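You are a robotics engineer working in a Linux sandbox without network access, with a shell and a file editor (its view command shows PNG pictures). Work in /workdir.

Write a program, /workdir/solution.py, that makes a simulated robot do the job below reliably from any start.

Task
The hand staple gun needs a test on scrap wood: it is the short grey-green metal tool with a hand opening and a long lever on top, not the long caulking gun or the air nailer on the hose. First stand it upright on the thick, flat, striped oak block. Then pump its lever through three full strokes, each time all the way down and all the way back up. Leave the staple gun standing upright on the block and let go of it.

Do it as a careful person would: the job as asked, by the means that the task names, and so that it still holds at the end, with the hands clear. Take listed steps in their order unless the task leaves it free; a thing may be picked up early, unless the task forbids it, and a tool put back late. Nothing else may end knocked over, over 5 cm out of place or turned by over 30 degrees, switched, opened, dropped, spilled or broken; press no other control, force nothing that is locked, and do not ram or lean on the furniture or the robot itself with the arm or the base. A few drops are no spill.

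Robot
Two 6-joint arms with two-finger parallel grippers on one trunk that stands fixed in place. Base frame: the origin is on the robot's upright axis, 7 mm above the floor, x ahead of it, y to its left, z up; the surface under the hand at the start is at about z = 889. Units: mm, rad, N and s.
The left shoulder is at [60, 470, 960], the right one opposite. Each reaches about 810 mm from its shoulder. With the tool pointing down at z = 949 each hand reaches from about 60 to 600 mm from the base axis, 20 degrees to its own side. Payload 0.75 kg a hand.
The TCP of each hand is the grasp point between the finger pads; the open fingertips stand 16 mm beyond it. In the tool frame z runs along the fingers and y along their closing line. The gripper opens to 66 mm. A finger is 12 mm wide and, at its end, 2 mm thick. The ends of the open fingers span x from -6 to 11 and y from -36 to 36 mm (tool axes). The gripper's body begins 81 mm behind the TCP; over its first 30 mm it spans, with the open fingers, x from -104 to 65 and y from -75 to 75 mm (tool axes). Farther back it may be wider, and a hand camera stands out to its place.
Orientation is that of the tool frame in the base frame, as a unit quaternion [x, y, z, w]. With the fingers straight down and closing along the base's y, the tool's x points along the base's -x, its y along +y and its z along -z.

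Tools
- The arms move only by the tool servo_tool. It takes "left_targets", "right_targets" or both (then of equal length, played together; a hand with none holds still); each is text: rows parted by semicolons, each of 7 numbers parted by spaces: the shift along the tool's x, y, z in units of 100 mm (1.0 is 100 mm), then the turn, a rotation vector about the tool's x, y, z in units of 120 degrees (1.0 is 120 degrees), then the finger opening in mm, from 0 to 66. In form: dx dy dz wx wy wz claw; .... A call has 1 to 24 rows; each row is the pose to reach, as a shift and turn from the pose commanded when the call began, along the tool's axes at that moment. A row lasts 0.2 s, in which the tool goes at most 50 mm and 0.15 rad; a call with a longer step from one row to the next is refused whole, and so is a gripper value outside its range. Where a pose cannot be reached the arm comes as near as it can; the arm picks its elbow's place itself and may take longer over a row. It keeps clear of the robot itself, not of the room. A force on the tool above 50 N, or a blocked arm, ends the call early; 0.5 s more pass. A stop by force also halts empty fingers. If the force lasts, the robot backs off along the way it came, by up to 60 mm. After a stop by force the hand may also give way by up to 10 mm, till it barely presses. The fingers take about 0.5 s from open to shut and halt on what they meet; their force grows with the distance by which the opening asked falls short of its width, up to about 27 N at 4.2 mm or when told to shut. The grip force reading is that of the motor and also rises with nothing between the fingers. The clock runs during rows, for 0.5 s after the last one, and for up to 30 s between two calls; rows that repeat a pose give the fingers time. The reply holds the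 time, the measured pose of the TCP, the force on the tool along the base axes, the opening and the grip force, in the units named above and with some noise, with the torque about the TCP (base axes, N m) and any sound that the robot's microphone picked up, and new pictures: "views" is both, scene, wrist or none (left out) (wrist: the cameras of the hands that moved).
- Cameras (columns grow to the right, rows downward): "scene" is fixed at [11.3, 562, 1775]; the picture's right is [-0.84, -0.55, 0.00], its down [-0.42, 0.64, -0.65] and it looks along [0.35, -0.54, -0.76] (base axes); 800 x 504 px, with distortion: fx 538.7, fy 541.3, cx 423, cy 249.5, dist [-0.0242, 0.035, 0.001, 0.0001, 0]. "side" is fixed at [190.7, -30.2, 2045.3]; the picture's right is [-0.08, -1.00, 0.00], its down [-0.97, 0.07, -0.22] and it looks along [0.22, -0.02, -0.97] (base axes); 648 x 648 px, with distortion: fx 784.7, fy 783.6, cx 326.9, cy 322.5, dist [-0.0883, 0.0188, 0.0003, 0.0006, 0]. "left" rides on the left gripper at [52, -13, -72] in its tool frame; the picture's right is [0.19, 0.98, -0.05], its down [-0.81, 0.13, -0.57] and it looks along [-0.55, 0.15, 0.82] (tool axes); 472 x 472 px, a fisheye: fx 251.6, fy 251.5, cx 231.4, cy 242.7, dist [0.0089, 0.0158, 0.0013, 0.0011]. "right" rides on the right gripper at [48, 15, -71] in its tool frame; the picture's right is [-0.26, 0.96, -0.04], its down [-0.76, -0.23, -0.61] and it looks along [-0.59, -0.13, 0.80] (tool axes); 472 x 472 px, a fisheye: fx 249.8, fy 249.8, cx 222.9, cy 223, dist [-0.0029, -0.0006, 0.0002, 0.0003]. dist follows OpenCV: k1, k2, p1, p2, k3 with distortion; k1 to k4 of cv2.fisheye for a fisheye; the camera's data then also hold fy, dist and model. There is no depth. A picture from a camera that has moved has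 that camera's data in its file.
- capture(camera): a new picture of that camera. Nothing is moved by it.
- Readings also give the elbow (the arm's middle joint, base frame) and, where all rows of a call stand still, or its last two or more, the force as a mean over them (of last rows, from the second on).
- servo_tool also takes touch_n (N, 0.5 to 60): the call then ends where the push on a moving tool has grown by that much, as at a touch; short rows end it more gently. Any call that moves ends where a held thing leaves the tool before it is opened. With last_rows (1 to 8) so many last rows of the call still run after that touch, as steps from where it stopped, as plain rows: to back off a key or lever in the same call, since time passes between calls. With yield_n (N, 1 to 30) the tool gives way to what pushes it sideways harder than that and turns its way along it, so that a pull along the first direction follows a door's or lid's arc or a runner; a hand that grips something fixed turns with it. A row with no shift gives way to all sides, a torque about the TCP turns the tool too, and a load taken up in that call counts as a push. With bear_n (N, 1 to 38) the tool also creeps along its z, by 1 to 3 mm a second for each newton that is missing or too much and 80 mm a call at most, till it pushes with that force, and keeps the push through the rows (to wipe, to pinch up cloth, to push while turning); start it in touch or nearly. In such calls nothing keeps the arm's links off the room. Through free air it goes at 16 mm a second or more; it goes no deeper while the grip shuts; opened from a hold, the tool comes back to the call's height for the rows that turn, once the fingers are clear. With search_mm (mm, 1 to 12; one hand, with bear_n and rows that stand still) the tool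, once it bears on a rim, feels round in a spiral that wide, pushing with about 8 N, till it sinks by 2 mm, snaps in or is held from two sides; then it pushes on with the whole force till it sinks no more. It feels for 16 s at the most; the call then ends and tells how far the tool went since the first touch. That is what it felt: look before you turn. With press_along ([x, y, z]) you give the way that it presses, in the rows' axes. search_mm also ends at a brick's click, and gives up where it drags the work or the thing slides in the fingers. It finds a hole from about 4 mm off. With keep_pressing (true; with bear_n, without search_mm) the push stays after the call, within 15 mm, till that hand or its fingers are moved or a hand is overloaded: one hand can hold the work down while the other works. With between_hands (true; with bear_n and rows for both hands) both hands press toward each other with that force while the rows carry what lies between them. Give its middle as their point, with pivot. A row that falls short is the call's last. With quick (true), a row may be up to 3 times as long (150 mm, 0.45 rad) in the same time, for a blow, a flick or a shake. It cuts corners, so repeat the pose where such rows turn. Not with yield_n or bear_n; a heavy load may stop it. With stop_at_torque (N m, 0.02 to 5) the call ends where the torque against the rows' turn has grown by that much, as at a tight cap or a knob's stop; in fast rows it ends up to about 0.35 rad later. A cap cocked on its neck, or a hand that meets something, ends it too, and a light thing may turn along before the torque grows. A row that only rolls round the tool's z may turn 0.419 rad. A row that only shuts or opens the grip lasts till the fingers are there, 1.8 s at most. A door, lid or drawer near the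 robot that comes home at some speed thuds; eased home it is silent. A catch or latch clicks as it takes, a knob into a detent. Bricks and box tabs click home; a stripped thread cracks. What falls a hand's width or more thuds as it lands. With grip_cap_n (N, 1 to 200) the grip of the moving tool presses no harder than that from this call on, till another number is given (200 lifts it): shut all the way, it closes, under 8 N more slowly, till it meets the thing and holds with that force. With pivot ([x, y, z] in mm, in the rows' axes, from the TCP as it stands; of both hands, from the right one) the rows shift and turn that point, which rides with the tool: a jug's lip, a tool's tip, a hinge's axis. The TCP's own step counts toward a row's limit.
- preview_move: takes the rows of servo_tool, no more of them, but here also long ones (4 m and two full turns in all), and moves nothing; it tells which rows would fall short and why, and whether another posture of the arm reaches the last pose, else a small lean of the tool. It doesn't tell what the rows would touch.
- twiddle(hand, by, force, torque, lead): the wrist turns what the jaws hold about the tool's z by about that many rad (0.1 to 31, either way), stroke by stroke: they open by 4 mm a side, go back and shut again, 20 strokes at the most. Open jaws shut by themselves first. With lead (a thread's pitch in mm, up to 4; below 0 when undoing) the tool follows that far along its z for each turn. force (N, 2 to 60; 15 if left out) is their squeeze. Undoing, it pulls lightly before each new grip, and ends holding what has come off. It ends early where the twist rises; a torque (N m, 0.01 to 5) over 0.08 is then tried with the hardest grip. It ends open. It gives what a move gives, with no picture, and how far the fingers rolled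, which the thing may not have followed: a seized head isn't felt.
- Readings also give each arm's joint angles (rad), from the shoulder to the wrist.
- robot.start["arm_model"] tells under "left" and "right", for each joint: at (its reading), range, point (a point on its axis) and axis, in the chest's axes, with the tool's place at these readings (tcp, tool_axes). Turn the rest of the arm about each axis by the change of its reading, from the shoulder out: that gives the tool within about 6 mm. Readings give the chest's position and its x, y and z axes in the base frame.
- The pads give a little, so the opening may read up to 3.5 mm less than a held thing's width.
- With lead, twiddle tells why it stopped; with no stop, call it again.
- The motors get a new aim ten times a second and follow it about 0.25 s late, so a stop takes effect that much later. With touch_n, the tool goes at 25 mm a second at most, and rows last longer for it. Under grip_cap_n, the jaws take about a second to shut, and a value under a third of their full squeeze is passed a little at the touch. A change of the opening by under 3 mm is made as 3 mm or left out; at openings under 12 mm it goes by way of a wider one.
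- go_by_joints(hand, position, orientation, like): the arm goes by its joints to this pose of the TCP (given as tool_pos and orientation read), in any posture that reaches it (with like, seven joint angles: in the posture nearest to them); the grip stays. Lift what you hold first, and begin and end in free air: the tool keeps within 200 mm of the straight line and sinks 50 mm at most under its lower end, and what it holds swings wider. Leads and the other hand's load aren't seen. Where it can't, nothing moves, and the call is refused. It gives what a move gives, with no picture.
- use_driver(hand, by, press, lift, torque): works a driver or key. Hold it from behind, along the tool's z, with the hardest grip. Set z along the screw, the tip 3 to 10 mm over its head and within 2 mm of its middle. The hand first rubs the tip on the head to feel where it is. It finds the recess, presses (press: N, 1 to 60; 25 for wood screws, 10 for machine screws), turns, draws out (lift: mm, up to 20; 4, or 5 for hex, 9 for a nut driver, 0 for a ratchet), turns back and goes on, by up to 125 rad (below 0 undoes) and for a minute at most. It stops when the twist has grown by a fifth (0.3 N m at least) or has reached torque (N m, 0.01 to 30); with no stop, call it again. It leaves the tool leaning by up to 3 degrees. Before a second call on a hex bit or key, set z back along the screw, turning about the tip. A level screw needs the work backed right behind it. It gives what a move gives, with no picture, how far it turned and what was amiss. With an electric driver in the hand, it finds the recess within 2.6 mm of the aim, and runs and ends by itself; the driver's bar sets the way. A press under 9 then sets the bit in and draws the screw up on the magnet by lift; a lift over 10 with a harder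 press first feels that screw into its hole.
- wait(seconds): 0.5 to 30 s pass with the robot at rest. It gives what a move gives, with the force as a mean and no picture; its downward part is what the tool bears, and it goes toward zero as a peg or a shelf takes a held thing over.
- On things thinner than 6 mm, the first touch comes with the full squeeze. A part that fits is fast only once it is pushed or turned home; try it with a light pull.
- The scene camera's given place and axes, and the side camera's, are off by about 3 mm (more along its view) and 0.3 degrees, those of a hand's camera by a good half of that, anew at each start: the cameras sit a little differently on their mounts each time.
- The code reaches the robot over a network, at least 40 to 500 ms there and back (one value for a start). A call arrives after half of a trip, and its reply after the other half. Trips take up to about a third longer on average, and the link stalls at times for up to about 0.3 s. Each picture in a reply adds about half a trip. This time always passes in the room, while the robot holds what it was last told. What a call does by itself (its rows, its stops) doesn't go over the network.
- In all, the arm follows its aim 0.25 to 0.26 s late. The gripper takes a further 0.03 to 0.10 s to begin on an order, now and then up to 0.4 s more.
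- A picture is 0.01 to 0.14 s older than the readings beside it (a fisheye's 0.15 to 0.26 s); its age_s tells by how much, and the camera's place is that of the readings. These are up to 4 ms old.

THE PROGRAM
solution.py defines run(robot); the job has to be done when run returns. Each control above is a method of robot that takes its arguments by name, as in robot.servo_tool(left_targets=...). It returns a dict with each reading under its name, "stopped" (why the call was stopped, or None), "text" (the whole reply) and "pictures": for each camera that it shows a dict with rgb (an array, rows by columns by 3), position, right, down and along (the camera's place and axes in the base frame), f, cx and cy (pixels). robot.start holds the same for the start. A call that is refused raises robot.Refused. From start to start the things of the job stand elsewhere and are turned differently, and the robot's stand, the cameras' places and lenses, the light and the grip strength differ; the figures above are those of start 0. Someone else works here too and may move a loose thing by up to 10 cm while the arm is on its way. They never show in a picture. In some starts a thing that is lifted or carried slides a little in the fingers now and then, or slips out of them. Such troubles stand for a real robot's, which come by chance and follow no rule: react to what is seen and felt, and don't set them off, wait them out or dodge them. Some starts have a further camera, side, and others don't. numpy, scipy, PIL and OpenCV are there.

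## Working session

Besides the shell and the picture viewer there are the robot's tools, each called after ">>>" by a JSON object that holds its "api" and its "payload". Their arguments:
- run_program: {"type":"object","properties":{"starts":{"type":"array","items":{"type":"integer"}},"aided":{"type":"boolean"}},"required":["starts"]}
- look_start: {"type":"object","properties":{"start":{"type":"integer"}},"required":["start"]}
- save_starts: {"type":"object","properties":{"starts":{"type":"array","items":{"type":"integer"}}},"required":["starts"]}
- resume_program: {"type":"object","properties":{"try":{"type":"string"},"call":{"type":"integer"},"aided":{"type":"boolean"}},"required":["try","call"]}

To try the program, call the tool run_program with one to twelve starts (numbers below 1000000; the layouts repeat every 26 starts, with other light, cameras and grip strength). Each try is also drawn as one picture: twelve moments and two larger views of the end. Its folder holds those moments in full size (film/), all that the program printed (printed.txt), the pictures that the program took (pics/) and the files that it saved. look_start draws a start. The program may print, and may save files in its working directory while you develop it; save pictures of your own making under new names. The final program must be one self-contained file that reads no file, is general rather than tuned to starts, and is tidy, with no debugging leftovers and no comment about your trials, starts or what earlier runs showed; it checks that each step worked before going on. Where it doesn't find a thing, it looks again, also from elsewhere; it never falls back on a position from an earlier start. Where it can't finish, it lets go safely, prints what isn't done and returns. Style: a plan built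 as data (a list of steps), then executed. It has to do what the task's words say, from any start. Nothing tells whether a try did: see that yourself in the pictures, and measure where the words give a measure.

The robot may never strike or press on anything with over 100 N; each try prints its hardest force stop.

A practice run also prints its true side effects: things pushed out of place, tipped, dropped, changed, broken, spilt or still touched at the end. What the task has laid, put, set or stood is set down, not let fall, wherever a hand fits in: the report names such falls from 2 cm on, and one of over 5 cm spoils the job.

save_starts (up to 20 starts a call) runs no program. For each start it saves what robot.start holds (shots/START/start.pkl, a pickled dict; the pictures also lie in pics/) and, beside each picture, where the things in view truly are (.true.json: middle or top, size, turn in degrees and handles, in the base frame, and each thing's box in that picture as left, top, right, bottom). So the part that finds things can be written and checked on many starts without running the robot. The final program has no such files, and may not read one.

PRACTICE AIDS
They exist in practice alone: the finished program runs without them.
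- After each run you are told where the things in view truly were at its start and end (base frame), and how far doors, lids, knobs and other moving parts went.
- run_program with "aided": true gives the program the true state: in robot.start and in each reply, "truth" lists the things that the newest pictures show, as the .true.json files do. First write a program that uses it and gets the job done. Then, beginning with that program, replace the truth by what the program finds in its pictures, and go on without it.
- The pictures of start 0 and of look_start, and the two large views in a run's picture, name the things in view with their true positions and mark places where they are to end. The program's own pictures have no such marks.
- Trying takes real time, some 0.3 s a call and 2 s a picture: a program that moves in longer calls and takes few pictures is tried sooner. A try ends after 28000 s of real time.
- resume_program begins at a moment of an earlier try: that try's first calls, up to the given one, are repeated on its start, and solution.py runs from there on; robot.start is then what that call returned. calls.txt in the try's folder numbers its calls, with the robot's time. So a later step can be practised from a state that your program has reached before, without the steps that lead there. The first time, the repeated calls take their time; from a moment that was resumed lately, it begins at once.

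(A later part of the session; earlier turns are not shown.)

```bash
cd /workdir && cat build.sh lg.sh && wc -l src/*.py exp/*.py && cat src/a_geom.py src/b_arm.py
```

```text
#!/bin/sh
# ./build.sh -> dev build with hooks ; ./build.sh final -> clean
cd /workdir; if [ "$1" = final ]; then cat src/*.py > solution.py; else cat src/*.py exp/hooks.py $1 > solution.py; fi; python -c "import ast;ast.parse(open('solution.py').read())"
#!/bin/sh
sed -E 's/ +/ /g; s/\[ /[/g; s/ \]/]/g; s/\.([] ])/\1/g' /workdir/runs/$1/log.txt
  181 src/a_geom.py
  104 src/b_arm.py
  380 src/c_vision.py
  272 src/d_plan.py
  387 src/e_act.py
   28 exp/e1.py
   18 exp/e2.py
   24 exp/e3.py
    7 exp/e4.py
   32 exp/e5.py
   20 exp/e6.py
   52 exp/hooks.py
   54 exp/lib.py
 1559 total
"""Stand the staple gun on the oak block and pump its lever three times.

The gun, the block and the things near them are found by fitting box models to the edges in the
pictures.  From what is seen a plan is built as a list of steps and then executed.  Every step
checks its own result; where one fails, the robot lets go, looks again and plans anew.

Lengths are in mm and angles in rad.  A pose is a 4 x 4 matrix.
"""
from dataclasses import dataclass, replace
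from functools import cached_property, lru_cache
from itertools import product

import cv2
import numpy as np
from scipy.spatial import cKDTree
from scipy.spatial.transform import Rotation

DEG = np.pi / 180
UP = np.array([0.0, 0.0, 1.0])


# ---------------------------------------------------------------- poses

def turn(axis, angle):
    """Pose (or stack of poses) that turns about the axis 'x', 'y' or 'z'."""
    angle = np.asarray(angle, float)
    i, j = {"x": (1, 2), "y": (2, 0), "z": (0, 1)}[axis]
    pose = np.tile(np.eye(4), angle.shape + (1, 1))
    pose[..., i, i] = pose[..., j, j] = np.cos(angle)
    pose[..., j, i] = np.sin(angle)
    pose[..., i, j] = -np.sin(angle)
    return pose


def shift(x=0.0, y=0.0, z=0.0):
    """Pose (or stack of poses) that only shifts."""
    offset = np.stack(np.broadcast_arrays(x, y, z), -1)
    pose = np.tile(np.eye(4), offset.shape[:-1] + (1, 1))
    pose[..., :3, 3] = offset
    return pose


def nudged(pose, step):
    """The pose shifted by step[:3] and turned in place by the rotation vector step[3:]."""
    new = pose.copy()
    new[:3, 3] += step[:3]
    new[:3, :3] = cv2.Rodrigues(np.array(step[3:6], float))[0] @ pose[:3, :3]
    return new


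def step_between(first, second):
    """The step with which `nudged` makes the second pose of the first."""
    rotation = Rotation.from_matrix(second[:3, :3] @ first[:3, :3].T).as_rotvec()
    return np.r_[second[:3, 3] - first[:3, 3], rotation]


def inverse(pose):
    return np.linalg.inv(pose)


def place(pose, points):
    """Points given in the pose's own frame, in the frame around it."""
    points = np.asarray(points, float)
    if pose.ndim == 2:
        return points @ pose[:3, :3].T + pose[:3, 3]
    return points @ np.swapaxes(pose[..., :3, :3], -1, -2) + pose[..., None, :3, 3]


def length(vectors):
    return np.linalg.norm(vectors, axis=-1)


def unit(vectors):
    return vectors / (length(vectors)[..., None] + 1e-9)


def wrapped(angle):
    return (angle + np.pi) % (2 * np.pi) - np.pi


def yaw_of(pose):
    return np.arctan2(pose[..., 1, 0], pose[..., 0, 0])


def tilt_of(pose):
    return np.arccos(np.clip(pose[..., 2, 2], -1, 1))


def standing(x, y, z, yaw):
    return shift(x, y, z) @ turn("z", yaw)


# ---------------------------------------------------------------- shapes

def box(x, y, z, rounding=0.5, frame=np.eye(4)):
    """A box between the given bounds as (pose of its middle, half sizes, edge rounding)."""
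    bounds = np.array([x, y, z], float)
    return frame @ shift(*bounds.mean(1)), np.ptp(bounds, axis=1) / 2, rounding


class Shape:
    """A solid made of rounded boxes, with sample points along their edges."""

    def __init__(self, boxes, spacing):
        self.boxes = [(inverse(pose), half) for pose, half, _ in boxes]
        rows = []
        for number, (pose, half, rounding) in enumerate(boxes):
            axes, inner = pose[:3, :3].T, half - rounding
            for i, one, other in product(range(3), (-1, 1), (-1, 1)):
                j, k = (i + 1) % 3, (i + 2) % 3
                count = max(1, round(2 * inner[i] / spacing))
                middle = pose[:3, 3] + one * inner[j] * axes[j] + other * inner[k] * axes[k]
                for along in ((np.arange(count) + 0.5) / count * 2 - 1) * inner[i]:
                    rows.append([*(middle + along * axes[i]), *axes[i], *(one * axes[j]),
                                 *(other * axes[k]), rounding, number])
        rows = np.array(rows)
        self.points, self.tangents, self.face_a, self.face_b = np.split(rows[:, :12], 4, axis=1)
        self.rounding, self.owner = rows[:, 12:13], rows[:, 13]
        self.middle = (self.points.min(0) + self.points.max(0)) / 2

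    def distance(self, points):
        """Distance of the points from the solid, below zero inside it."""
        nearest = np.inf
        for to_box, half in self.boxes:
            excess = np.abs(place(to_box, points)) - half
            nearest = np.minimum(nearest, length(np.maximum(excess, 0)) + np.minimum(excess.max(-1), 0))
        return nearest

    def crossed(self, points, rays, owner=-1):
        """Whether the solid lies ahead of each point on its ray, and whether behind it."""
        ahead, behind = np.zeros((2, len(points)), bool)
        for number, (to_box, half) in enumerate(self.boxes):
            start, way = place(to_box, points), rays @ to_box[:3, :3].T + 1e-9
            first, second = (-half - start) / way, (half - start) / way
            enter, leave = np.minimum(first, second).max(1), np.maximum(first, second).min(1)
            hit = (enter < leave) & (owner != number)
            ahead |= hit & (leave > 0)
            behind |= hit & (enter < 0)
        return ahead, behind

    def edges(self, eye):
        """Edges seen from the eye: points, tangents, outward normals, and which are outline."""
        sight = unit(eye - self.points)
        facing_a, facing_b = (self.face_a * sight).sum(1) > 0, (self.face_b * sight).sum(1) > 0
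        rim, corner = facing_a != facing_b, unit(self.face_a + self.face_b)
        across = unit(np.cross(self.tangents, sight))
        across *= np.sign((across * corner).sum(1, keepdims=True))
        normals = np.where(rim[:, None], across, corner)
        points = self.points + self.rounding * normals
        hidden, backed = self.crossed(points + 1.2 * normals, sight, self.owner)
        seen = (facing_a | facing_b) & ~hidden & (np.abs((self.tangents * sight).sum(1)) < 0.93)
        return points[seen], self.tangents[seen], across[seen], (rim & ~backed)[seen]


# The gun's frame: origin under the middle of its base, x toward its head, z up.  All shapes have
# their usual size here; the size that they have in this room is fitted.
LEVER_TRAVEL = 24 * DEG
BLOCK_HALF = np.array([130.0, 100.0])
BLOCK_HEIGHT = 38.0


def lever_frame(pressed):
    """Frame at the lever's hinge; the lever lies along its -x."""
    return shift(46.8, 0, 109.5) @ turn("y", 18 * DEG - pressed)


@lru_cache(maxsize=None)
def gun_shape(pressed=0.0):
    return Shape([box((-87.5, 87.5), (-15, 15), (0, 25), 1),
                  box((39.5, 87.5), (-15, 15), (21, 115), 3),
                  box((-87.5, -69), (-15, 15), (21, 72), 1),
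                  box((-87.5, 36), (-15, 15), (67, 89), 4.5),
                  box((-146, -9), (-12.5, 12.5), (-5, 5), 3, lever_frame(pressed))], 6)


BLOCK = Shape([box((-130, 130), (-100, 100), (0, BLOCK_HEIGHT), 1.5)], 9)
BOARD = Shape([box((-160, 160), (-10, 10), (12, 114))], 9)
CRADLE = Shape([box((-140, 140), (-60, 60), (0, 12))]
               + [box((x - 15, x + 15), (y - 15, y + 15), (10, 61))
                  for x, y in product((-115, 115), (-26, 26))], 9)
STAND = Shape([box((-260, 190), (-620, 620), (785, 860))], 20)


# ---------------------------------------------------------------- the arms' build

SIDES = ("left", "right")
OPEN = 66.0


def frustum(first, second, count=(3, 3, 5)):
    """Points that fill the solid between two rectangles, each (x0, x1, y0, y1, z)."""
    return np.array([(x, y, z) for x0, x1, y0, y1, z in np.linspace(first, second, count[2])
                     for x, y in product(np.linspace(x0, x1, count[0]), np.linspace(y0, y1, count[1]))])


def finger_parts(opening):
    inner = opening / 2
    tip, knee = (-4, 9, inner, inner + 3, 16), (-16, 20, inner + 3, inner + 42, -40)
    root = (-20, 24, inner + 4, inner + 42, -81)
    return [part * [1, sign, 1] for sign in (-1, 1)
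            for part in (frustum(tip, knee, (3, 2, 7)), frustum(knee, root, (4, 2, 4)))]


def corner_angle(first, second, opposite):
    """The angle between two sides of a triangle."""
    return np.arccos(np.clip((first ** 2 + second ** 2 - opposite ** 2) / (2 * first * second), -1, 1))


class Arm:
    """Kinematics and outline of one arm.  All its six angles count right-handed."""

    def __init__(self, start, side):
        model = start["arm_model"][side]
        points = np.array(model["point"]) + start["chest position"]
        self.side = side
        self.shoulder = points[1]
        upper = points[3] - points[1]
        self.upper, self.fore = length(upper), length(points[5] - points[3])
        self.tool = length(np.array(model["tcp"]) - model["point"][5])
        outward = np.cross(model["axis"][1], UP)
        self.crook = np.arctan2(upper @ outward, upper[2]) - model["at"][1]
        self.limits = np.delete(np.array(model["range"]), 2, 0)
        self.signs = np.where([1, 0, 0, 1, 0, 1], np.sign(model["axis"][0][2]), 1)
        camera = inverse(self.pose(start)) @ camera_pose(start["pictures"][side])
        self.body = [place(camera, frustum((-10, 10, -10, 10, 0), (-10, 10, -10, 10, -20), (3, 3, 3))),
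                     frustum((-25, 25, -75, 75, -81), (-25, 25, -75, 75, -105), (4, 11, 2)),
                     frustum((-30, 30, -35, 35, -105), (-30, 30, -35, 35, -220)),
                     frustum((-104, -58, -23, 23, -81), (-104, -25, -23, 23, -135), (8, 3, 5))]
        self.hull = np.vstack(finger_parts(OPEN) + self.body)

    def pose(self, reply):
        pose = shift(*reply[self.side + "_tool_pos"])
        pose[:3, :3] = Rotation.from_quat(reply[self.side + "_orientation"]).as_matrix()
        return pose

    def angles(self, reply):
        return np.delete(reply[self.side + "_joint angles"], 2) * self.signs

    def frames(self, angles):
        """Poses of the upper arm, the forearm and the tool."""
        waist, lift, elbow, roll, bend, twist = np.moveaxis(angles, -1, 0)
        upper = shift(*self.shoulder) @ turn("z", waist) @ turn("y", lift + self.crook)
        fore = upper @ shift(z=self.upper) @ turn("y", elbow - self.crook)
        wrist = fore @ shift(z=self.fore) @ turn("z", roll) @ turn("y", bend) @ turn("z", twist)
        return upper, fore, wrist @ shift(z=self.tool)

    def solve(self, poses):
        """Joint angles for tool poses."""
        wrist = poses[..., :3, 3] - self.tool * poses[..., :3, 2] - self.shoulder
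        a, b, span = self.upper, self.fore, length(wrist)
        waist, slope = np.arctan2(wrist[..., 1], wrist[..., 0]), np.arccos(wrist[..., 2] / span)
        lift = slope - corner_angle(a, span, b) - self.crook
        fore = slope + corner_angle(b, span, a)
        rest = turn("y", -fore) @ turn("z", -waist) @ poses
        return np.stack([waist, lift, fore - lift, np.arctan2(rest[..., 1, 2], rest[..., 0, 2]), tilt_of(rest),
                         np.arctan2(rest[..., 2, 1], -rest[..., 2, 0])], -1)

    def within_reach(self, poses, reserve=5.0):
        """Tool poses leaned about the TCP just as far as the arm's length asks for, and that lean."""
        outward, along = poses[..., :3, 3] - self.shoulder, poses[..., :3, 2]
        allowed = corner_angle(length(outward), self.tool, self.upper + self.fore - reserve)
        lean = np.maximum(np.arccos(np.clip((unit(outward) * along).sum(-1), -1, 1)) - allowed, 0)
        turns = Rotation.from_rotvec((unit(np.cross(along, outward)) * lean[..., None]).reshape(-1, 3))
        leaned = poses.copy()
        leaned[..., :3, :3] = turns.as_matrix().reshape(*lean.shape, 3, 3) @ poses[..., :3, :3]
        return leaned, lean

    def strain(self, poses):
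        """The lean that tool poses need; infinite near a joint's limit or a straight wrist."""
        leaned, lean = self.within_reach(poses, 12.0)
        angles = self.solve(leaned)
        to_limit = np.minimum(angles - self.limits[:, 0], self.limits[:, 1] - angles).min(-1)
        return np.where((to_limit > 0.12) & (angles[..., 4] > 0.28), lean, np.inf)

    def link_parts(self, angles):
        upper, fore, _ = self.frames(angles)
        return [place(frame, frustum((-28, 28, -32, 32, 0), (-28, 28, -32, 32, size), (2, 2, 9)))
                for frame, size in ((upper, self.upper), (fore, self.fore))]

    def visible_parts(self, reply, camera):
        """Convex pieces of the arm that may hide things from the named camera."""
        pose, fingers = self.pose(reply), finger_parts(reply[self.side + "_opening"])
        if camera == self.side:
            return [place(pose, part) for part in fingers]
        return [place(pose, part) for part in fingers + self.body] + self.link_parts(self.angles(reply))
```

```bash
cd /workdir && cat src/d_plan.py
```

```text
# ---------------------------------------------------------------- planning

FOOTPRINT = np.array([(x, y, 0.0) for x, y in product(np.linspace(-87.5, 87.5, 9), (-15, 15))])
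GUN_HULL = gun_shape().points[::7]
GUN_TOP = 160.0
PRESS_RADIUS = 122.0                    # from the lever's hinge to where it is pressed
CARRY_HEIGHT = 12.0


class Setback(Exception):
    """Something did not turn out as planned."""


def lacking(value, wanted, scale):
    """A cost that grows as the value falls short of what is wanted."""
    return (np.maximum(wanted - value, 0) / scale) ** 2


@dataclass
class Room:
    """What has been seen.  Its methods judge poses, or stacks of poses, of the gun."""
    gun: Thing
    block: Thing
    clutter: list
    brink: np.ndarray

    @property
    def size(self):
        return self.gun.size

    @property
    def bench_top(self):
        return self.block.pose[2, 3]

    @property
    def block_top(self):
        return self.bench_top + BLOCK_HEIGHT * self.size

    def beyond_block(self, poses):
        points = place(inverse(self.block.pose) @ poses, FOOTPRINT * self.size)
        return (np.abs(points[..., :2]) - BLOCK_HALF * self.size).max(-1)

    def block_margin(self, poses):
        return -self.beyond_block(poses).max(-1)

    def block_gap(self, poses):
        return self.beyond_block(poses).min(-1)

    def brink_margin(self, poses):
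        return place(inverse(self.brink), poses[..., :3, 3])[..., 0]

    def ground(self, pose):
        return self.block_top if self.block_margin(pose) > -40 and self.block_gap(pose) < 0 else self.bench_top

    def gun_is_placed(self):
        pose = self.gun.pose
        return self.block_margin(pose) > 3 and abs(pose[2, 3] - self.block_top) < 8 and tilt_of(pose) < 6 * DEG

    @cached_property
    def clutter_field(self):
        corner = np.r_[self.clutter[0].middle[:2] - 330, self.bench_top]
        cells = corner + 6 * np.moveaxis(np.indices((111, 111, 34)), 0, -1)
        return corner, np.min([thing.distance(cells) for thing in self.clutter], 0)

    def clearance(self, poses, points):
        """Distance from the clutter of a body that is given by its points."""
        if not self.clutter:
            return np.full(poses.shape[:-2], np.inf)
        corner, field = self.clutter_field
        cells = np.clip(np.rint((place(poses, points) - corner) / 6).astype(int), 0, np.array(field.shape) - 1)
        return field[tuple(np.moveaxis(cells, -1, 0))].min(-1)


@dataclass(frozen=True, eq=False)
class Grasp:
    hand: Arm
    pose: np.ndarray                    # of the tool, in the gun's frame
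    balanced: bool                      # near the centre of gravity, so that the gun can be lifted
    cost: float


def grasps_for(hand, size):
    """Ways to hold the gun across its width, by the lever or by the head."""
    gun, body = Thing(gun_shape(), "steel", np.eye(4), size), np.vstack(hand.body)
    spots = [*place(lever_frame(0), [(-radius, 0, 0) for radius in (130, 58, 41, 24)]), (68, 0, 102)]
    for spot, pitch, roll in product(np.array(spots), np.arange(-72, 73, 8) * DEG, (0, np.pi)):
        pose = shift(*spot * size) @ turn("y", np.pi - pitch) @ turn("z", roll) @ shift(z=6)
        gap, off_centre = gun.distance(place(pose, body)).min(), abs(spot[0] - 8)
        balanced = off_centre < 20
        if gap > 9 and (balanced or pitch * spot[0] <= 0):
            cost = lacking(gap, 25, 12) + (pitch / (50 * DEG)) ** 2 + min(off_centre / 25, 2)
            yield Grasp(hand, pose, balanced, cost)


def press_point(gun_poses, size, pressed):
    """Where the fingertips bear on the lever when it is pressed that far."""
    return place(gun_poses, size * place(lever_frame(pressed), [[-PRESS_RADIUS, 0, 5]]))[..., 0, :]


def fingertip(poses):
    """The spot of the shut fingers' end that bears on a level surface, as an offset from the TCP."""
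    x, z = poses[..., :3, 0], poses[..., :3, 2]
    return 16 * z + (2.5 - 6 * np.clip(4 * x[..., 2:], -1, 1)) * x


def with_tip_at(poses, points):
    poses = poses.copy()
    poses[..., :3, 3] = points - fingertip(poses)
    return poses


@dataclass(frozen=True, eq=False)
class Press:
    """A way to press the lever with the shut fingertips."""
    hand: Arm
    pitch: float
    roll: float

    def pose(self, gun_poses, size, pressed=0.0):
        way = press_point(gun_poses, size, 0.0) - self.hand.shoulder
        tool = turn("z", np.arctan2(way[..., 1], way[..., 0])) @ turn("y", np.pi - self.pitch) @ turn("z", self.roll)
        return with_tip_at(tool, press_point(gun_poses, size, pressed))

    def cost(self, gun_poses, room):
        top, bottom = self.pose(gun_poses, room.size), self.pose(gun_poses, room.size, LEVER_TRAVEL)
        lean = self.hand.strain(np.array([shift(z=20) @ top, bottom, shift(z=-90) @ bottom])).max(0)
        way = top[..., :3, 3] - self.hand.shoulder
        crosswise = np.sin(np.arctan2(way[..., 1], way[..., 0]) - yaw_of(gun_poses))
        cost = np.where(lean > 0, np.inf, (self.pitch / (50 * DEG)) ** 2 + 0.2 * abs(self.roll) + 1.5 * crosswise ** 2
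                        + (length(way) / 750) ** 6)
        fine, body = np.isfinite(cost), np.vstack(self.hand.body)[::2]
        gap = np.inf
        for tool, pressed in ((top, 0.0), (bottom, LEVER_TRAVEL)):
            own = place(inverse(gun_poses[fine]) @ tool[fine], body) / room.size
            gap = np.minimum(gap, gun_shape(pressed).distance(own).min(-1))
        cost[fine] += lacking(np.minimum(gap, room.clearance(bottom[fine], body)), 28, 6)
        return cost


def presses_for(hands):
    return [Press(*option) for option in product(hands, np.arange(0, 61, 12) * DEG, (0, np.pi / 2, -np.pi / 2))]


def best_press(room, hands):
    presses = presses_for(hands)
    costs = [press.cost(room.gun.pose[None], room)[0] for press in presses]
    return presses[np.argmin(costs)] if min(costs) < 15 else None


def route_poses(room, corners, heights):
    """Poses of the gun along corners (x, y, yaw): low over the bench, higher near the block."""
    along = np.r_[0, np.cumsum(length(np.diff(corners, axis=0) * [1, 1, 90]) + 1e-6)]
    stations = np.linspace(0, along[-1], int(along[-1] / 14) + 2)
    x, y, yaw = (np.interp(stations, along, column) for column in corners.T)
    near_block = np.clip((55 - room.block_gap(standing(x, y, 0, yaw))) / 30, 0, 1)
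    return standing(x, y, heights[0] + near_block * (heights[1] - heights[0]), yaw)


def route_cost(room, hand, hold, poses):
    tools = poses @ hold
    lean = hand.strain(tools)
    if lean.max() > 20 * DEG or np.abs(np.diff(hand.solve(hand.within_reach(tools)[0]), axis=0)).max() > 0.9:
        return np.inf
    gun_gap = room.clearance(poses, GUN_HULL * room.size)
    wanted = np.minimum(gun_gap[0] + 5 * np.arange(len(poses)), 35)
    worries = (lacking(gun_gap, wanted, 7), lacking(room.clearance(tools, hand.hull), 30, 7),
               lacking(room.brink_margin(poses), 40, 30), (lean / (9 * DEG)) ** 2,
               lacking(room.block_top + CARRY_HEIGHT, poses[:, 2, 3], 25))
    return 0.02 * len(poses) + sum(worry.max() + 0.05 * worry.sum() for worry in worries)


def find_route(room, grasp, start, goal):
    """The cheapest way found for the held gun from one standing pose to another: cost and poses."""
    first, last = (np.r_[pose[:2, 3], yaw_of(pose)] for pose in (start, goal))
    last[2] = first[2] + wrapped(last[2] - first[2])

    def judged(corners, heights):
        poses = route_poses(room, corners, heights)
        return route_cost(room, grasp.hand, grasp.pose, poses), poses, corners, heights

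    if not grasp.balanced:
        return judged(np.array([first, last]), np.full(2, start[2, 3] + 4))[:2]
    low = np.array([room.bench_top, room.block_top]) + CARRY_HEIGHT
    long_way = last - [0, 0, 2 * np.pi * np.sign(last[2] - first[2])]
    inward = np.outer([0, 1, 1, 0], np.r_[unit(grasp.hand.shoulder[:2] - (first + last)[:2] / 2), 0])
    best = min((judged(np.linspace(first, end, 4) + detour * inward, np.maximum(low, room.bench_top + height))
                for end, detour, height in product((last, long_way), (0, 70), (0, 85, 140))),
               key=lambda option: option[0])
    chance = np.random.default_rng(0)
    for spread in np.geomspace(60, 12, 120 * np.isfinite(best[0])):
        corners = best[2] + np.pad(chance.normal(size=(2, 3)) * spread * [1, 1, 1 / 120], ((1, 1), (0, 0)))
        best = min(best, judged(corners, low if chance.random() < 0.5 else best[3]), key=lambda option: option[0])
    return best[:2]


def resting_places(room):
    """Poses in which the gun may be stood: on the block, and on the bench on the way to it."""
    yaws = np.arange(0, 360, 12) * DEG
    x, y, yaw = np.meshgrid(np.arange(-108, 109, 12), np.arange(-84, 85, 12), yaws)
    on_block = (room.block.pose @ standing(x, y, BLOCK_HEIGHT * room.size, yaw)).reshape(-1, 4, 4)
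    ends = np.array([room.gun.middle, room.block.middle])
    low, high = ends.min(0), ends.max(0)
    x, y, yaw = np.meshgrid(np.arange(low[0] - 160, high[0] + 40, 20), np.arange(low[1] - 50, high[1] + 50, 20), yaws)
    on_bench = standing(x, y, room.bench_top, yaw).reshape(-1, 4, 4)
    poses = np.concatenate([on_block[room.block_margin(on_block) > 9], on_bench[room.block_gap(on_bench) > 14]])
    gap, brink = room.clearance(poses, GUN_HULL * room.size), room.brink_margin(poses)
    costs = (lacking(np.maximum(room.block_margin(poses), room.block_gap(poses)), 40, 15)
             + lacking(gap, 50, 15) + lacking(brink, 85, 20))
    keep = (gap > 15) & (brink > 42)
    return poses[keep], costs[keep]


def plan_moves(room, hands):
    """The moves, each a grasp and a pose for the gun, that bring it onto the block.

    Often no hand reaches both the gun and the block; then the gun is stood down on the way."""
    places, rest = resting_places(room)
    places, rest = np.concatenate([room.gun.pose[None], places]), np.r_[np.inf, rest]
    grasps = [grasp for hand in hands for grasp in grasps_for(hand, room.size)]
    balanced = np.array([grasp.balanced for grasp in grasps])
    lean = np.array([grasp.hand.strain(shift(z=8) @ places @ grasp.pose) for grasp in grasps]) / DEG
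    take = np.where(lean < 15, (lean / 6) ** 2, np.inf) + [[5 + grasp.cost] for grasp in grasps]
    put = np.where(lean < 7, (lean / 3.5) ** 2, np.inf) + rest

    def coordinates(poses):
        return np.concatenate([poses[..., :3, 3], 60 * poses[..., :2, 0]], -1)

    # Held off its centre of gravity, the gun is only slid along its own length.
    slid = places[:, None] @ shift(np.array([-170, -140, -110, -80, -50, 50, 80, 110, 140, 170]))
    miss, slides = cKDTree(coordinates(places)).query(coordinates(slid), 3)
    slides = np.where(miss < 20, slides, 0).reshape(len(places), -1)

    final, on_block = np.full(len(places), np.inf), (room.block_margin(places) > 9) & np.isfinite(rest)
    final[on_block] = np.min([press.cost(places[on_block], room) for press in presses_for(hands)], 0)
    to_go = final
    for _ in range(5):
        arrive = put + to_go
        onward = np.where(balanced[:, None], arrive.min(1, keepdims=True), np.full(put.shape, np.inf))
        for column in slides.T:
            onward[~balanced] = np.minimum(onward[~balanced], arrive[~balanced][:, column])
        to_go = np.minimum(final, (take + onward).min(0))

    moves, here = [], 0
    while not np.isfinite(final[here]) or final[here] > to_go[here]:
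        costs = take[:, here, None] + put + to_go + 0.002 * length(coordinates(places) - coordinates(places[here]))
        costs[np.ix_(~balanced, ~np.isin(np.arange(len(places)), slides[here]))] = np.inf
        for number in np.flatnonzero(np.isfinite(take[:, here])):
            costs[number] += crowding(room, grasps[number], places[here])
        best = np.inf, None, None
        for tries in range(60):
            number, there = np.unravel_index(np.argmin(costs), costs.shape)
            if costs[number, there] + 1 + 0.2 * tries >= best[0]:
                break
            cost = costs[number, there] + find_route(room, grasps[number], places[here], places[there])[0]
            best = min(best, (cost, number, there), key=lambda option: option[0])
            alike = length(coordinates(places) - coordinates(places[there])) < 50
            costs[:, alike] += 0.5
            costs[number, alike] = np.inf
        if best[1] is None or len(moves) > 5:
            raise Setback("no way found to bring the staple gun onto the block")
        here = best[2]
        moves.append((grasps[best[1]], places[here]))
    return moves


def crowding(room, grasp, gun_pose):
    """Cost of how near the open hand comes to the gun and to the clutter in this grasp."""
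    tool = grasp.hand.within_reach(gun_pose @ grasp.pose, 12.0)[0]
    to_gun = replace(room.gun, pose=gun_pose).distance(place(tool, np.vstack(grasp.hand.body))).min()
    return lacking(to_gun, 14, 4) + lacking(room.clearance(tool, grasp.hand.hull), 25, 7)
```

```bash
cd /workdir && cat src/e_act.py; cat exp/hooks.py
```

```text
# ---------------------------------------------------------------- moving

class Hand(Arm):
    """Moves one arm.  Goals are true poses: the arm's sag and the error of its readings are made up for."""

    def __init__(self, rig, side):
        super().__init__(rig.reply, side)
        self.rig, self.opening, self.skew = rig, OPEN, np.eye(4)
        self.command = self.read
        upright = shift(*self.read[:3, 3] + 2 * UP) @ turn("y", np.pi)
        if length(step_between(self.read, upright)[3:]) < 2 * DEG:
            self.command = upright

    @property
    def read(self):
        return self.pose(self.rig.reply)

    @property
    def actual(self):
        return self.read @ self.skew

    @property
    def gap(self):
        return self.rig.reply[self.side + "_opening"]

    def lowest(self, poses):
        return place(poses, self.hull)[..., 2].min(-1)

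    def drive(self, commands, pace):
        """Run through commanded poses at up to `pace` mm a row."""
        poses, previous = [], self.command
        for command in commands:
            step = step_between(previous, command)
            count = int(max(length(step[:3]) / pace, length(step[3:]) / min(pace / 130, 0.12))) + 1
            poses += [nudged(previous, step * (k + 1) / count) for k in range(count)]
            previous = command
        poses = self.within_reach(np.array(poses))[0]
        for first in range(0, len(poses), 24):
            part = poses[first:first + 24]
            steps = inverse(self.command) @ part
            rows = np.c_[steps[:, :3, 3] / 100, Rotation.from_matrix(steps[:, :3, :3]).as_rotvec() / (120 * DEG),
                         np.full(len(part), self.opening)]
            text = "; ".join(" ".join(f"{value:.6f}" for value in row) for row in rows)
            reply = self.rig.call("servo_tool", **{self.side + "_targets": text})
            self.command = self.read if reply["stopped"] or "out of reach" in reply["text"] else part[-1]
            if self.command is not part[-1] and not np.array_equal(self.command, part[-1]):
                raise Setback(f"the {self.side} arm was stopped: {reply['stopped'] or 'out of reach'}")

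    def follow(self, goals, pace=15):
        lead = step_between(self.read, self.command)
        commands = np.array([nudged(goal @ inverse(self.skew), lead) for goal in goals])
        self.drive(self.within_reach(commands)[0], pace)

    def settle(self, goal, tolerance=2.0):
        """Go to the goal and correct until the readings agree with it."""
        overshoot = np.zeros(3)
        for _ in range(9):
            before = self.actual[:3, 3]
            self.follow([shift(*overshoot) @ goal])
            miss = goal[:3, 3] - self.actual[:3, 3]
            if length(miss) < tolerance:
                return
            if length(self.command[:3, 3] - self.read[:3, 3] - 15 * UP) > 42:
                break
            stuck = length(self.actual[:3, 3] - before) < 0.3 * length(miss)
            overshoot = stuck * np.clip(miss, -3, 3)
        if length(miss) > tolerance + 4:
            raise Setback(f"the {self.side} hand is held up")

    def swing(self, goal):
        """Go through free air by the joints, no lower than the two ends of the way."""
        ends = self.within_reach(np.array([self.command, shift(z=8) @ goal @ inverse(self.skew)]))[0]
        poses = self.frames(np.linspace(*self.solve(ends), 13))[2]
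        sag = np.linspace(*self.lowest(ends), len(poses)) - self.lowest(poses)
        self.drive(self.within_reach(shift(z=np.maximum(sag, 0)) @ poses)[0][1:], 40)

    def raised(self, pose, height):
        """The pose moved up until all of the hand is above that height."""
        for _ in range(3):
            pose = shift(z=max(height - self.lowest(self.within_reach(pose, 12.0)[0]), 0)) @ pose
        return self.within_reach(pose, 12.0)[0]

    def rise(self, height):
        goal = self.raised(self.actual, height)
        if goal[2, 3] > self.actual[2, 3] + 3:
            self.follow([shift(z=min(goal[2, 3] - self.actual[2, 3], 25)) @ self.actual])
            self.follow([goal], 25)

    def set_fingers(self, opening):
        if opening != self.opening:
            self.opening = opening
            self.drive([self.command] * 3, 10)


class Rig:
    """The robot with its latest readings, its hands and its cameras."""

    def __init__(self, robot):
        self.robot, self.reply = robot, robot.start
        self.hands = {side: Hand(self, side) for side in SIDES}
        self.fixed_cameras = [name for name in robot.start["pictures"] if name not in SIDES]
        self.last_views = {}

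    def call(self, control, **arguments):
        try:
            self.reply = getattr(self.robot, control)(**arguments)
        except self.robot.Refused as refusal:
            raise Setback(f"{control} was refused: {refusal}") from refusal
        return self.reply

    def views(self, cameras):
        """New pictures.  Each camera is expected to be off its given pose as it was the last time."""
        self.call("wait", seconds=0.5)
        views = []
        for name in cameras:
            parts = [part for hand in self.hands.values() for part in hand.visible_parts(self.reply, name)]
            view = View(name, self.robot.capture(camera=name)["pictures"][name], parts)
            if name in self.last_views:
                last = self.last_views[name]
                travel = length(step_between(last.given, view.given) / np.repeat([300, 1], 3))
                view.pose = view.expected = view.given @ inverse(last.given) @ last.pose
                view.doubt *= 0.1 if travel < 0.003 else min(0.45 + travel, 1)
            views.append(view)
        return views

    def learn(self, views):
        """Keep the cameras' fitted poses; a hand is off its readings as its camera is."""
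        for view in views:
            self.last_views[view.name] = view
            if view.on_hand:
                hand = self.hands[view.name]
                hand.skew = inverse(hand.read) @ view.pose @ inverse(view.given) @ hand.read


# ---------------------------------------------------------------- the job

STROKES = 3
ATTEMPTS = 9
# Where the hands look from: x, sideways distance, z, heading toward the middle, pitch.
OUTLOOKS = [(310, 390, 1300, 40 * DEG, 34 * DEG), (400, 260, 1330, 10 * DEG, 42 * DEG),
            (290, 520, 1340, 25 * DEG, 20 * DEG)]


def outlook(hand, number=0):
    x, y, z, heading, pitch = OUTLOOKS[number]
    sign = np.sign(hand.shoulder[1])
    return standing(x, sign * y, z, -sign * heading) @ turn("y", np.pi - pitch)


def folded(hand):
    return shift(*hand.shoulder + [190, 0, 300]) @ turn("y", np.pi)


class Job:
    def __init__(self, robot):
        self.rig = Rig(robot)
        self.hands = list(self.rig.hands.values())
        self.room = None
        self.busy = None                # the hand that is at work, away from its outlook
        self.hold = None                # while it holds the gun: its tool's pose in the gun's frame
        self.strokes = 0

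    # ------------------------------------------------ looking

    def survey(self):
        """Find everything afresh, from one outlook after another."""
        for number in range(len(OUTLOOKS)):
            views = self.rig.views(self.rig.fixed_cameras)
            for hand in self.hands:
                hand.swing(outlook(hand, number))
            views += self.rig.views(SIDES)
            for lead in views:
                gun, block = find_work(lead, views)
                if min(support(views, gun, [block]), support(views, block, [gun])) > 0.6:
                    brink = find_brink(views, gun, block)
                    self.room = Room(gun, block, find_clutter(views, gun, block, brink), brink)
                    self.rig.learn(views)
                    for hand in self.hands * (number > 0):
                        hand.swing(outlook(hand))
                    return
            for hand in self.hands:
                hand.swing(folded(hand))
        raise Setback("the staple gun and the oak block were not both found")

    def look(self, loaded=False):
        """Update the room and the hands' errors.  `loaded`: a hand holds or presses the gun."""
        room, views = self.room, self.rig.views([*self.rig.fixed_cameras, *SIDES])
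        gun, block = replace(room.gun, loose=loaded), room.block
        if self.hold is None:
            set_cameras(views, [gun, block, *room.clutter])
        else:
            gun = replace(gun, pose=self.busy.actual @ inverse(self.hold))
            set_cameras(views, [block, *room.clutter], [gun])
            own = next(view for view in views if view.name == self.busy.side)
            correction = own.pose @ inverse(own.expected)
            gun, pivot = replace(gun, pose=correction @ gun.pose), (correction @ self.busy.actual)[:3, 3]
            gun = gun.moved(best_step(views, [gun], [block], pivot, np.repeat([3, 4 * DEG], 3))[0], pivot)
        gun, block = adjust(views, [gun, block], room.clutter)
        if support(views, block, [gun]) < 0.6:
            block = find(views, block, block.middle[:2] + square(80, 80).reshape(-1, 2), 45, HALF_TURN)[0]
            set_cameras(views, [gun, block, *room.clutter])
            gun, block = adjust(views, [gun, block], room.clutter)
        if not loaded and support(views, gun, [block]) < 0.6:
            spots = gun.middle[:2] + square(80, 80).reshape(-1, 2)
            gun = find(views, gun, spots, 45, FULL_TURN, [block])[0]
            set_cameras(views, [gun, block, *room.clutter])
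            gun, block = adjust(views, [gun, block], room.clutter)
        self.views = views
        if min(support(views, gun, [block]), support(views, block, [gun])) < 0.45:
            raise Setback("the staple gun or the block is not where it was")
        room.gun, room.block = gun, block
        self.rig.learn(views)

    def assume_standing(self):
        pose = self.room.gun.pose
        self.room.gun = replace(self.room.gun, shape=gun_shape(),
                                pose=standing(*pose[:2, 3], self.room.ground(pose), yaw_of(pose)))

    # ------------------------------------------------ steps

    @property
    def safe_height(self):
        return self.room.gun.pose[2, 3] + GUN_TOP * self.room.size + 30

    def come_above(self, hand, pose):
        if self.busy is not hand:
            self.withdraw()
        self.busy = hand
        hand.rise(self.safe_height)
        hand.set_fingers(OPEN)
        hand.swing(hand.raised(pose, self.safe_height))

    def withdraw(self):
        if self.busy:
            self.busy.rise(self.safe_height)
            self.busy.set_fingers(OPEN)
            self.busy.swing(outlook(self.busy))
            self.busy = None

    def take(self, grasp):
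        hand, room = grasp.hand, self.room
        planned = room.gun.pose
        self.come_above(hand, planned @ grasp.pose)
        for height in (40, 0):
            self.look()
            if length(step_between(planned, room.gun.pose) * np.repeat([1, 90], 3)) > 22:
                raise Setback("the staple gun has been moved")
            hand.settle(shift(z=height) @ room.gun.pose @ grasp.pose, 2 + height / 20)
        hand.set_fingers(0)
        self.hold = inverse(room.gun.pose) @ hand.actual
        self.check_grip()

    def check_grip(self):
        if not 15 < self.busy.gap < 40:
            self.hold = None
            raise Setback("the staple gun is not in the hand")

    def see_hold(self):
        """How the hand would hold the gun if it hung level, and how far its lowest corner droops."""
        self.check_grip()
        self.look(loaded=True)
        seen = inverse(self.room.gun.pose) @ self.busy.actual
        droop = step_between(self.first_hold, seen)[4]
        self.hold, level = seen, nudged(seen, [0, 0, 0, 0, -droop, 0])
        return level, -place(level @ inverse(seen), FOOTPRINT * self.room.size)[:, 2].min()

    def carry(self, grasp, goal):
        hand, room, start = grasp.hand, self.room, self.room.gun.pose
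        self.first_hold, hold, droop = self.hold, self.hold, 0
        if grasp.balanced:
            hand.settle(shift(z=CARRY_HEIGHT) @ hand.actual, 3)
            hold, droop = self.see_hold()
        cost, poses = find_route(room, grasp, start, goal)
        if cost > 40:
            raise Setback("there is no clear way for the staple gun")
        for leg in np.array_split(shift(z=droop) @ poses @ hold, len(poses) // 3 + 1):
            hand.follow(leg)
            if hand.actual[2, 3] < leg[-1][2, 3] - 4:
                hand.settle(leg[-1], 4)
            self.check_grip()

    def set_down(self, goal):
        hand = self.busy
        hold, droop = self.see_hold()
        tool = goal @ hold
        hand.settle(shift(z=droop + 8) @ tool, 3)
        self.lower(tool)
        self.look(loaded=True)
        pose = self.room.gun.pose
        if abs(pose[2, 3] - goal[2, 3]) > 10 or tilt_of(pose) > 10 * DEG:
            raise Setback("the staple gun does not stand")
        self.let_go()
        self.look()

    def lower(self, tool):
        """Lower the held gun until the ground bears it."""
        hand, heights = self.busy, [self.busy.actual[2, 3]]
        for _ in range(30):
            above = heights[-1] - tool[2, 3]
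            patience = 3 if above < 4 else 6
            if above < -4 or len(heights) > patience and heights[-1 - patience] - heights[-1] < 2:
                return
            hand.follow([shift(z=above - max(5, above / 2)) @ tool], 6)
            heights.append(hand.actual[2, 3])

    def let_go(self):
        self.busy.set_fingers(OPEN)
        self.hold = None
        self.assume_standing()
        self.busy.rise(self.safe_height)

    def reach_lever(self):
        room = self.room
        self.press = best_press(room, self.hands) if room.gun_is_placed() else None
        if self.press is None:
            raise Setback("the staple gun does not stand well on the block")
        hand = self.press.hand
        self.come_above(hand, self.press.pose(room.gun.pose, room.size))
        self.look()
        hand.set_fingers(0)
        hand.settle(shift(z=22) @ self.press.pose(room.gun.pose, room.size), 3)
        self.look()

    def stroke(self):
        """Press the lever down to its stop and let it come all the way back up."""
        room, press, hand = self.room, self.press, self.press.hand
        if not room.gun_is_placed():
            raise Setback("the staple gun no longer stands on the block")
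        stand = room.gun.pose
        angles = np.linspace(LEVER_TRAVEL, 0, 9)
        arc = np.array([press_point(stand, room.size, angle) for angle in angles])
        top = press.pose(stand, room.size)
        hand.settle(shift(z=7) @ top)
        way, heights = [hand.command], [(hand.actual[:3, 3] + fingertip(hand.actual))[2]]
        while hand.read[2, 3] - hand.command[2, 3] < 95:
            near_stop = heights[-1] < arc[0, 2] + 8
            if near_stop and heights[-2] - heights[-1] < 0.7:
                break
            aim_at = [np.interp(heights[-1] - 5, arc[:, 2], column) for column in arc.T[:2]]
            hand.follow([with_tip_at(top, np.r_[aim_at, heights[-1] - (7 if near_stop else 12)])], 8)
            way.append(hand.command)
            heights.append((hand.actual[:3, 3] + fingertip(hand.actual))[2])
        room.gun = replace(room.gun, shape=gun_shape(LEVER_TRAVEL))
        self.look(loaded=True)
        hand.drive(way[::-1], 15)
        hand.settle(shift(z=22) @ top, 4)
        self.assume_standing()
        self.look()
        self.strokes += 1

    def finish(self):
        self.withdraw()
        self.look()
        for hand in self.hands:
            hand.swing(folded(hand))
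        if not self.room.gun_is_placed():
            raise Setback("the staple gun no longer stands on the block")

    # ------------------------------------------------ the plan

    def plan(self):
        """What is left to do, as a list of (step, arguments)."""
        steps = []
        if not (self.room.gun_is_placed() and (self.strokes == STROKES or best_press(self.room, self.hands))):
            for grasp, goal in plan_moves(self.room, self.hands):
                steps += [(self.take, [grasp]), (self.carry, [grasp, goal]), (self.set_down, [goal])]
        if self.strokes < STROKES:
            steps += [(self.reach_lever, [])] + [(self.stroke, [])] * (STROKES - self.strokes)
        return steps + [(self.finish, [])]


def set_cameras(views, things, others=()):
    for view in views:
        if view.on_hand:
            aim(view, things, others)


def run(robot):
    job = Job(robot)
    try:
        job.survey()
        for step, arguments in job.plan():
            step(*arguments)
    except Setback as setback:
        print("Not done:", setback)


# ---- development hooks
import pickle as _pk, time as _time, traceback as _tb
np.set_printoptions(suppress=True,precision=1,linewidth=250)
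_run=run; _T={}; _N=[0]; _LOG=[]; _OUT=[None]
def _log(*a):
    print(_N[0],*a,file=_OUT[0],flush=True)
def _gname(g): return '%s%s x%d p%d%s'%(g.hand.side[0].upper(),'lift' if g.balanced else 'slide',g.pose[0,3],round(np.arcsin(g.pose[0,2])/DEG),'f' if g.pose[1,1]<0 else '')
def _tr():
    g=_T.get('staple gun'); l=_T.get('staple gun lever',{})
    return '' if not g else '| T %s y%.1f t%s lev %s'%(np.array(g['centre']),g['yaw'],g.get('tilt',0),l.get('now'))
class _Rec:
    def __init__(s,r): s.r=r; s.start=r.start; s.Refused=r.Refused; s.note('start',{},r.start)
    def note(s,n,k,rep):
        for t in rep.get('truth',[]): _T[t['name']]=t
        _LOG.append((n,k,{**rep,'pictures':{c:{a:b for a,b in p.items() if a!='rgb'} for c,p in rep.get('pictures',{}).items()}}))
    def __getattr__(s,n):
        def f(**k):
            rep=getattr(s.r,n)(**k); _N[0]+=1; s.note(n,k,rep); return rep
        return f
def _wrap(cls,name,before=None,after=None):
    old=getattr(cls,name)
    def new(self,*a,**k):
        if before: before(self,*a,**k)
        try: r=old(self,*a,**k)
        except Setback as e:
            if not hasattr(e,'seen'): e.seen=1; _log('!! SETBACK in',name,e)
            raise
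        finally:
            if after: after(self,*a,**k)
        return r
    new.__name__=name; setattr(cls,name,new)
_D=[1,1,1,DEG,DEG,DEG]
def _adrive(h,*a,**k): _log('    mv',h.side[0],h.actual[:3,3],'lead',step_between(h.read,h.command)/_D,'F',np.array(h.rig.reply[h.side+'_wrist_force']),'gap',h.gap,_tr())
def _alook(j,*a,**k):
    r=j.room
    if r is None: return
    V=list(j.rig.last_views.values()); g=r.gun; o=''
    if 'staple gun' in _T:
        t=_T['staple gun']; o='err %s %.1f'%(g.to_room([0,0,57.5])-t['centre'],wrapped(yaw_of(g.pose)-t['yaw']*DEG)/DEG)
    _log('  look',g.pose[:3,3],'y%.1f r%.1f p%.1f'%(yaw_of(g.pose)/DEG,g.pose[2,1]/DEG,-g.pose[2,0]/DEG),o,'sup',' '.join('%s%.2f/%d'%(v.name[:2],support([v],g,[r.block]),v.evidence(g,[r.block])[1]) for v in V),'blk %.2f'%support(V,r.block,[g]),'skew',step_between(j.busy.read,j.busy.actual)/_D if j.busy else '',_tr())
_wrap(Hand,'drive',after=_adrive)
for _n in ('look','survey'): _wrap(Job,_n,after=_alook)
for _n in ('take','carry','set_down','reach_lever','stroke','finish','withdraw','let_go','lower','recover','nudge','stand_up','search'):
    if hasattr(Job,_n): _wrap(Job,_n,before=lambda j,*a,_n=_n,**k:_log('STEP',_n,*[_gname(x) if isinstance(x,Grasp) else np.r_[x[:3,3],yaw_of(x)/DEG] if isinstance(x,np.ndarray) and x.shape==(4,4) else '' for x in a],'cpu %.0f'%_time.process_time()))
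def run(robot):
    _OUT[0]=_OUT[0] or open('log.txt','w')
    try: _run(_Rec(robot))
    except Exception: _log(_tb.format_exc()); raise
    finally:
        if type(robot).__name__!='Replay': _pk.dump(_LOG,open('rec.pkl','wb'))
```

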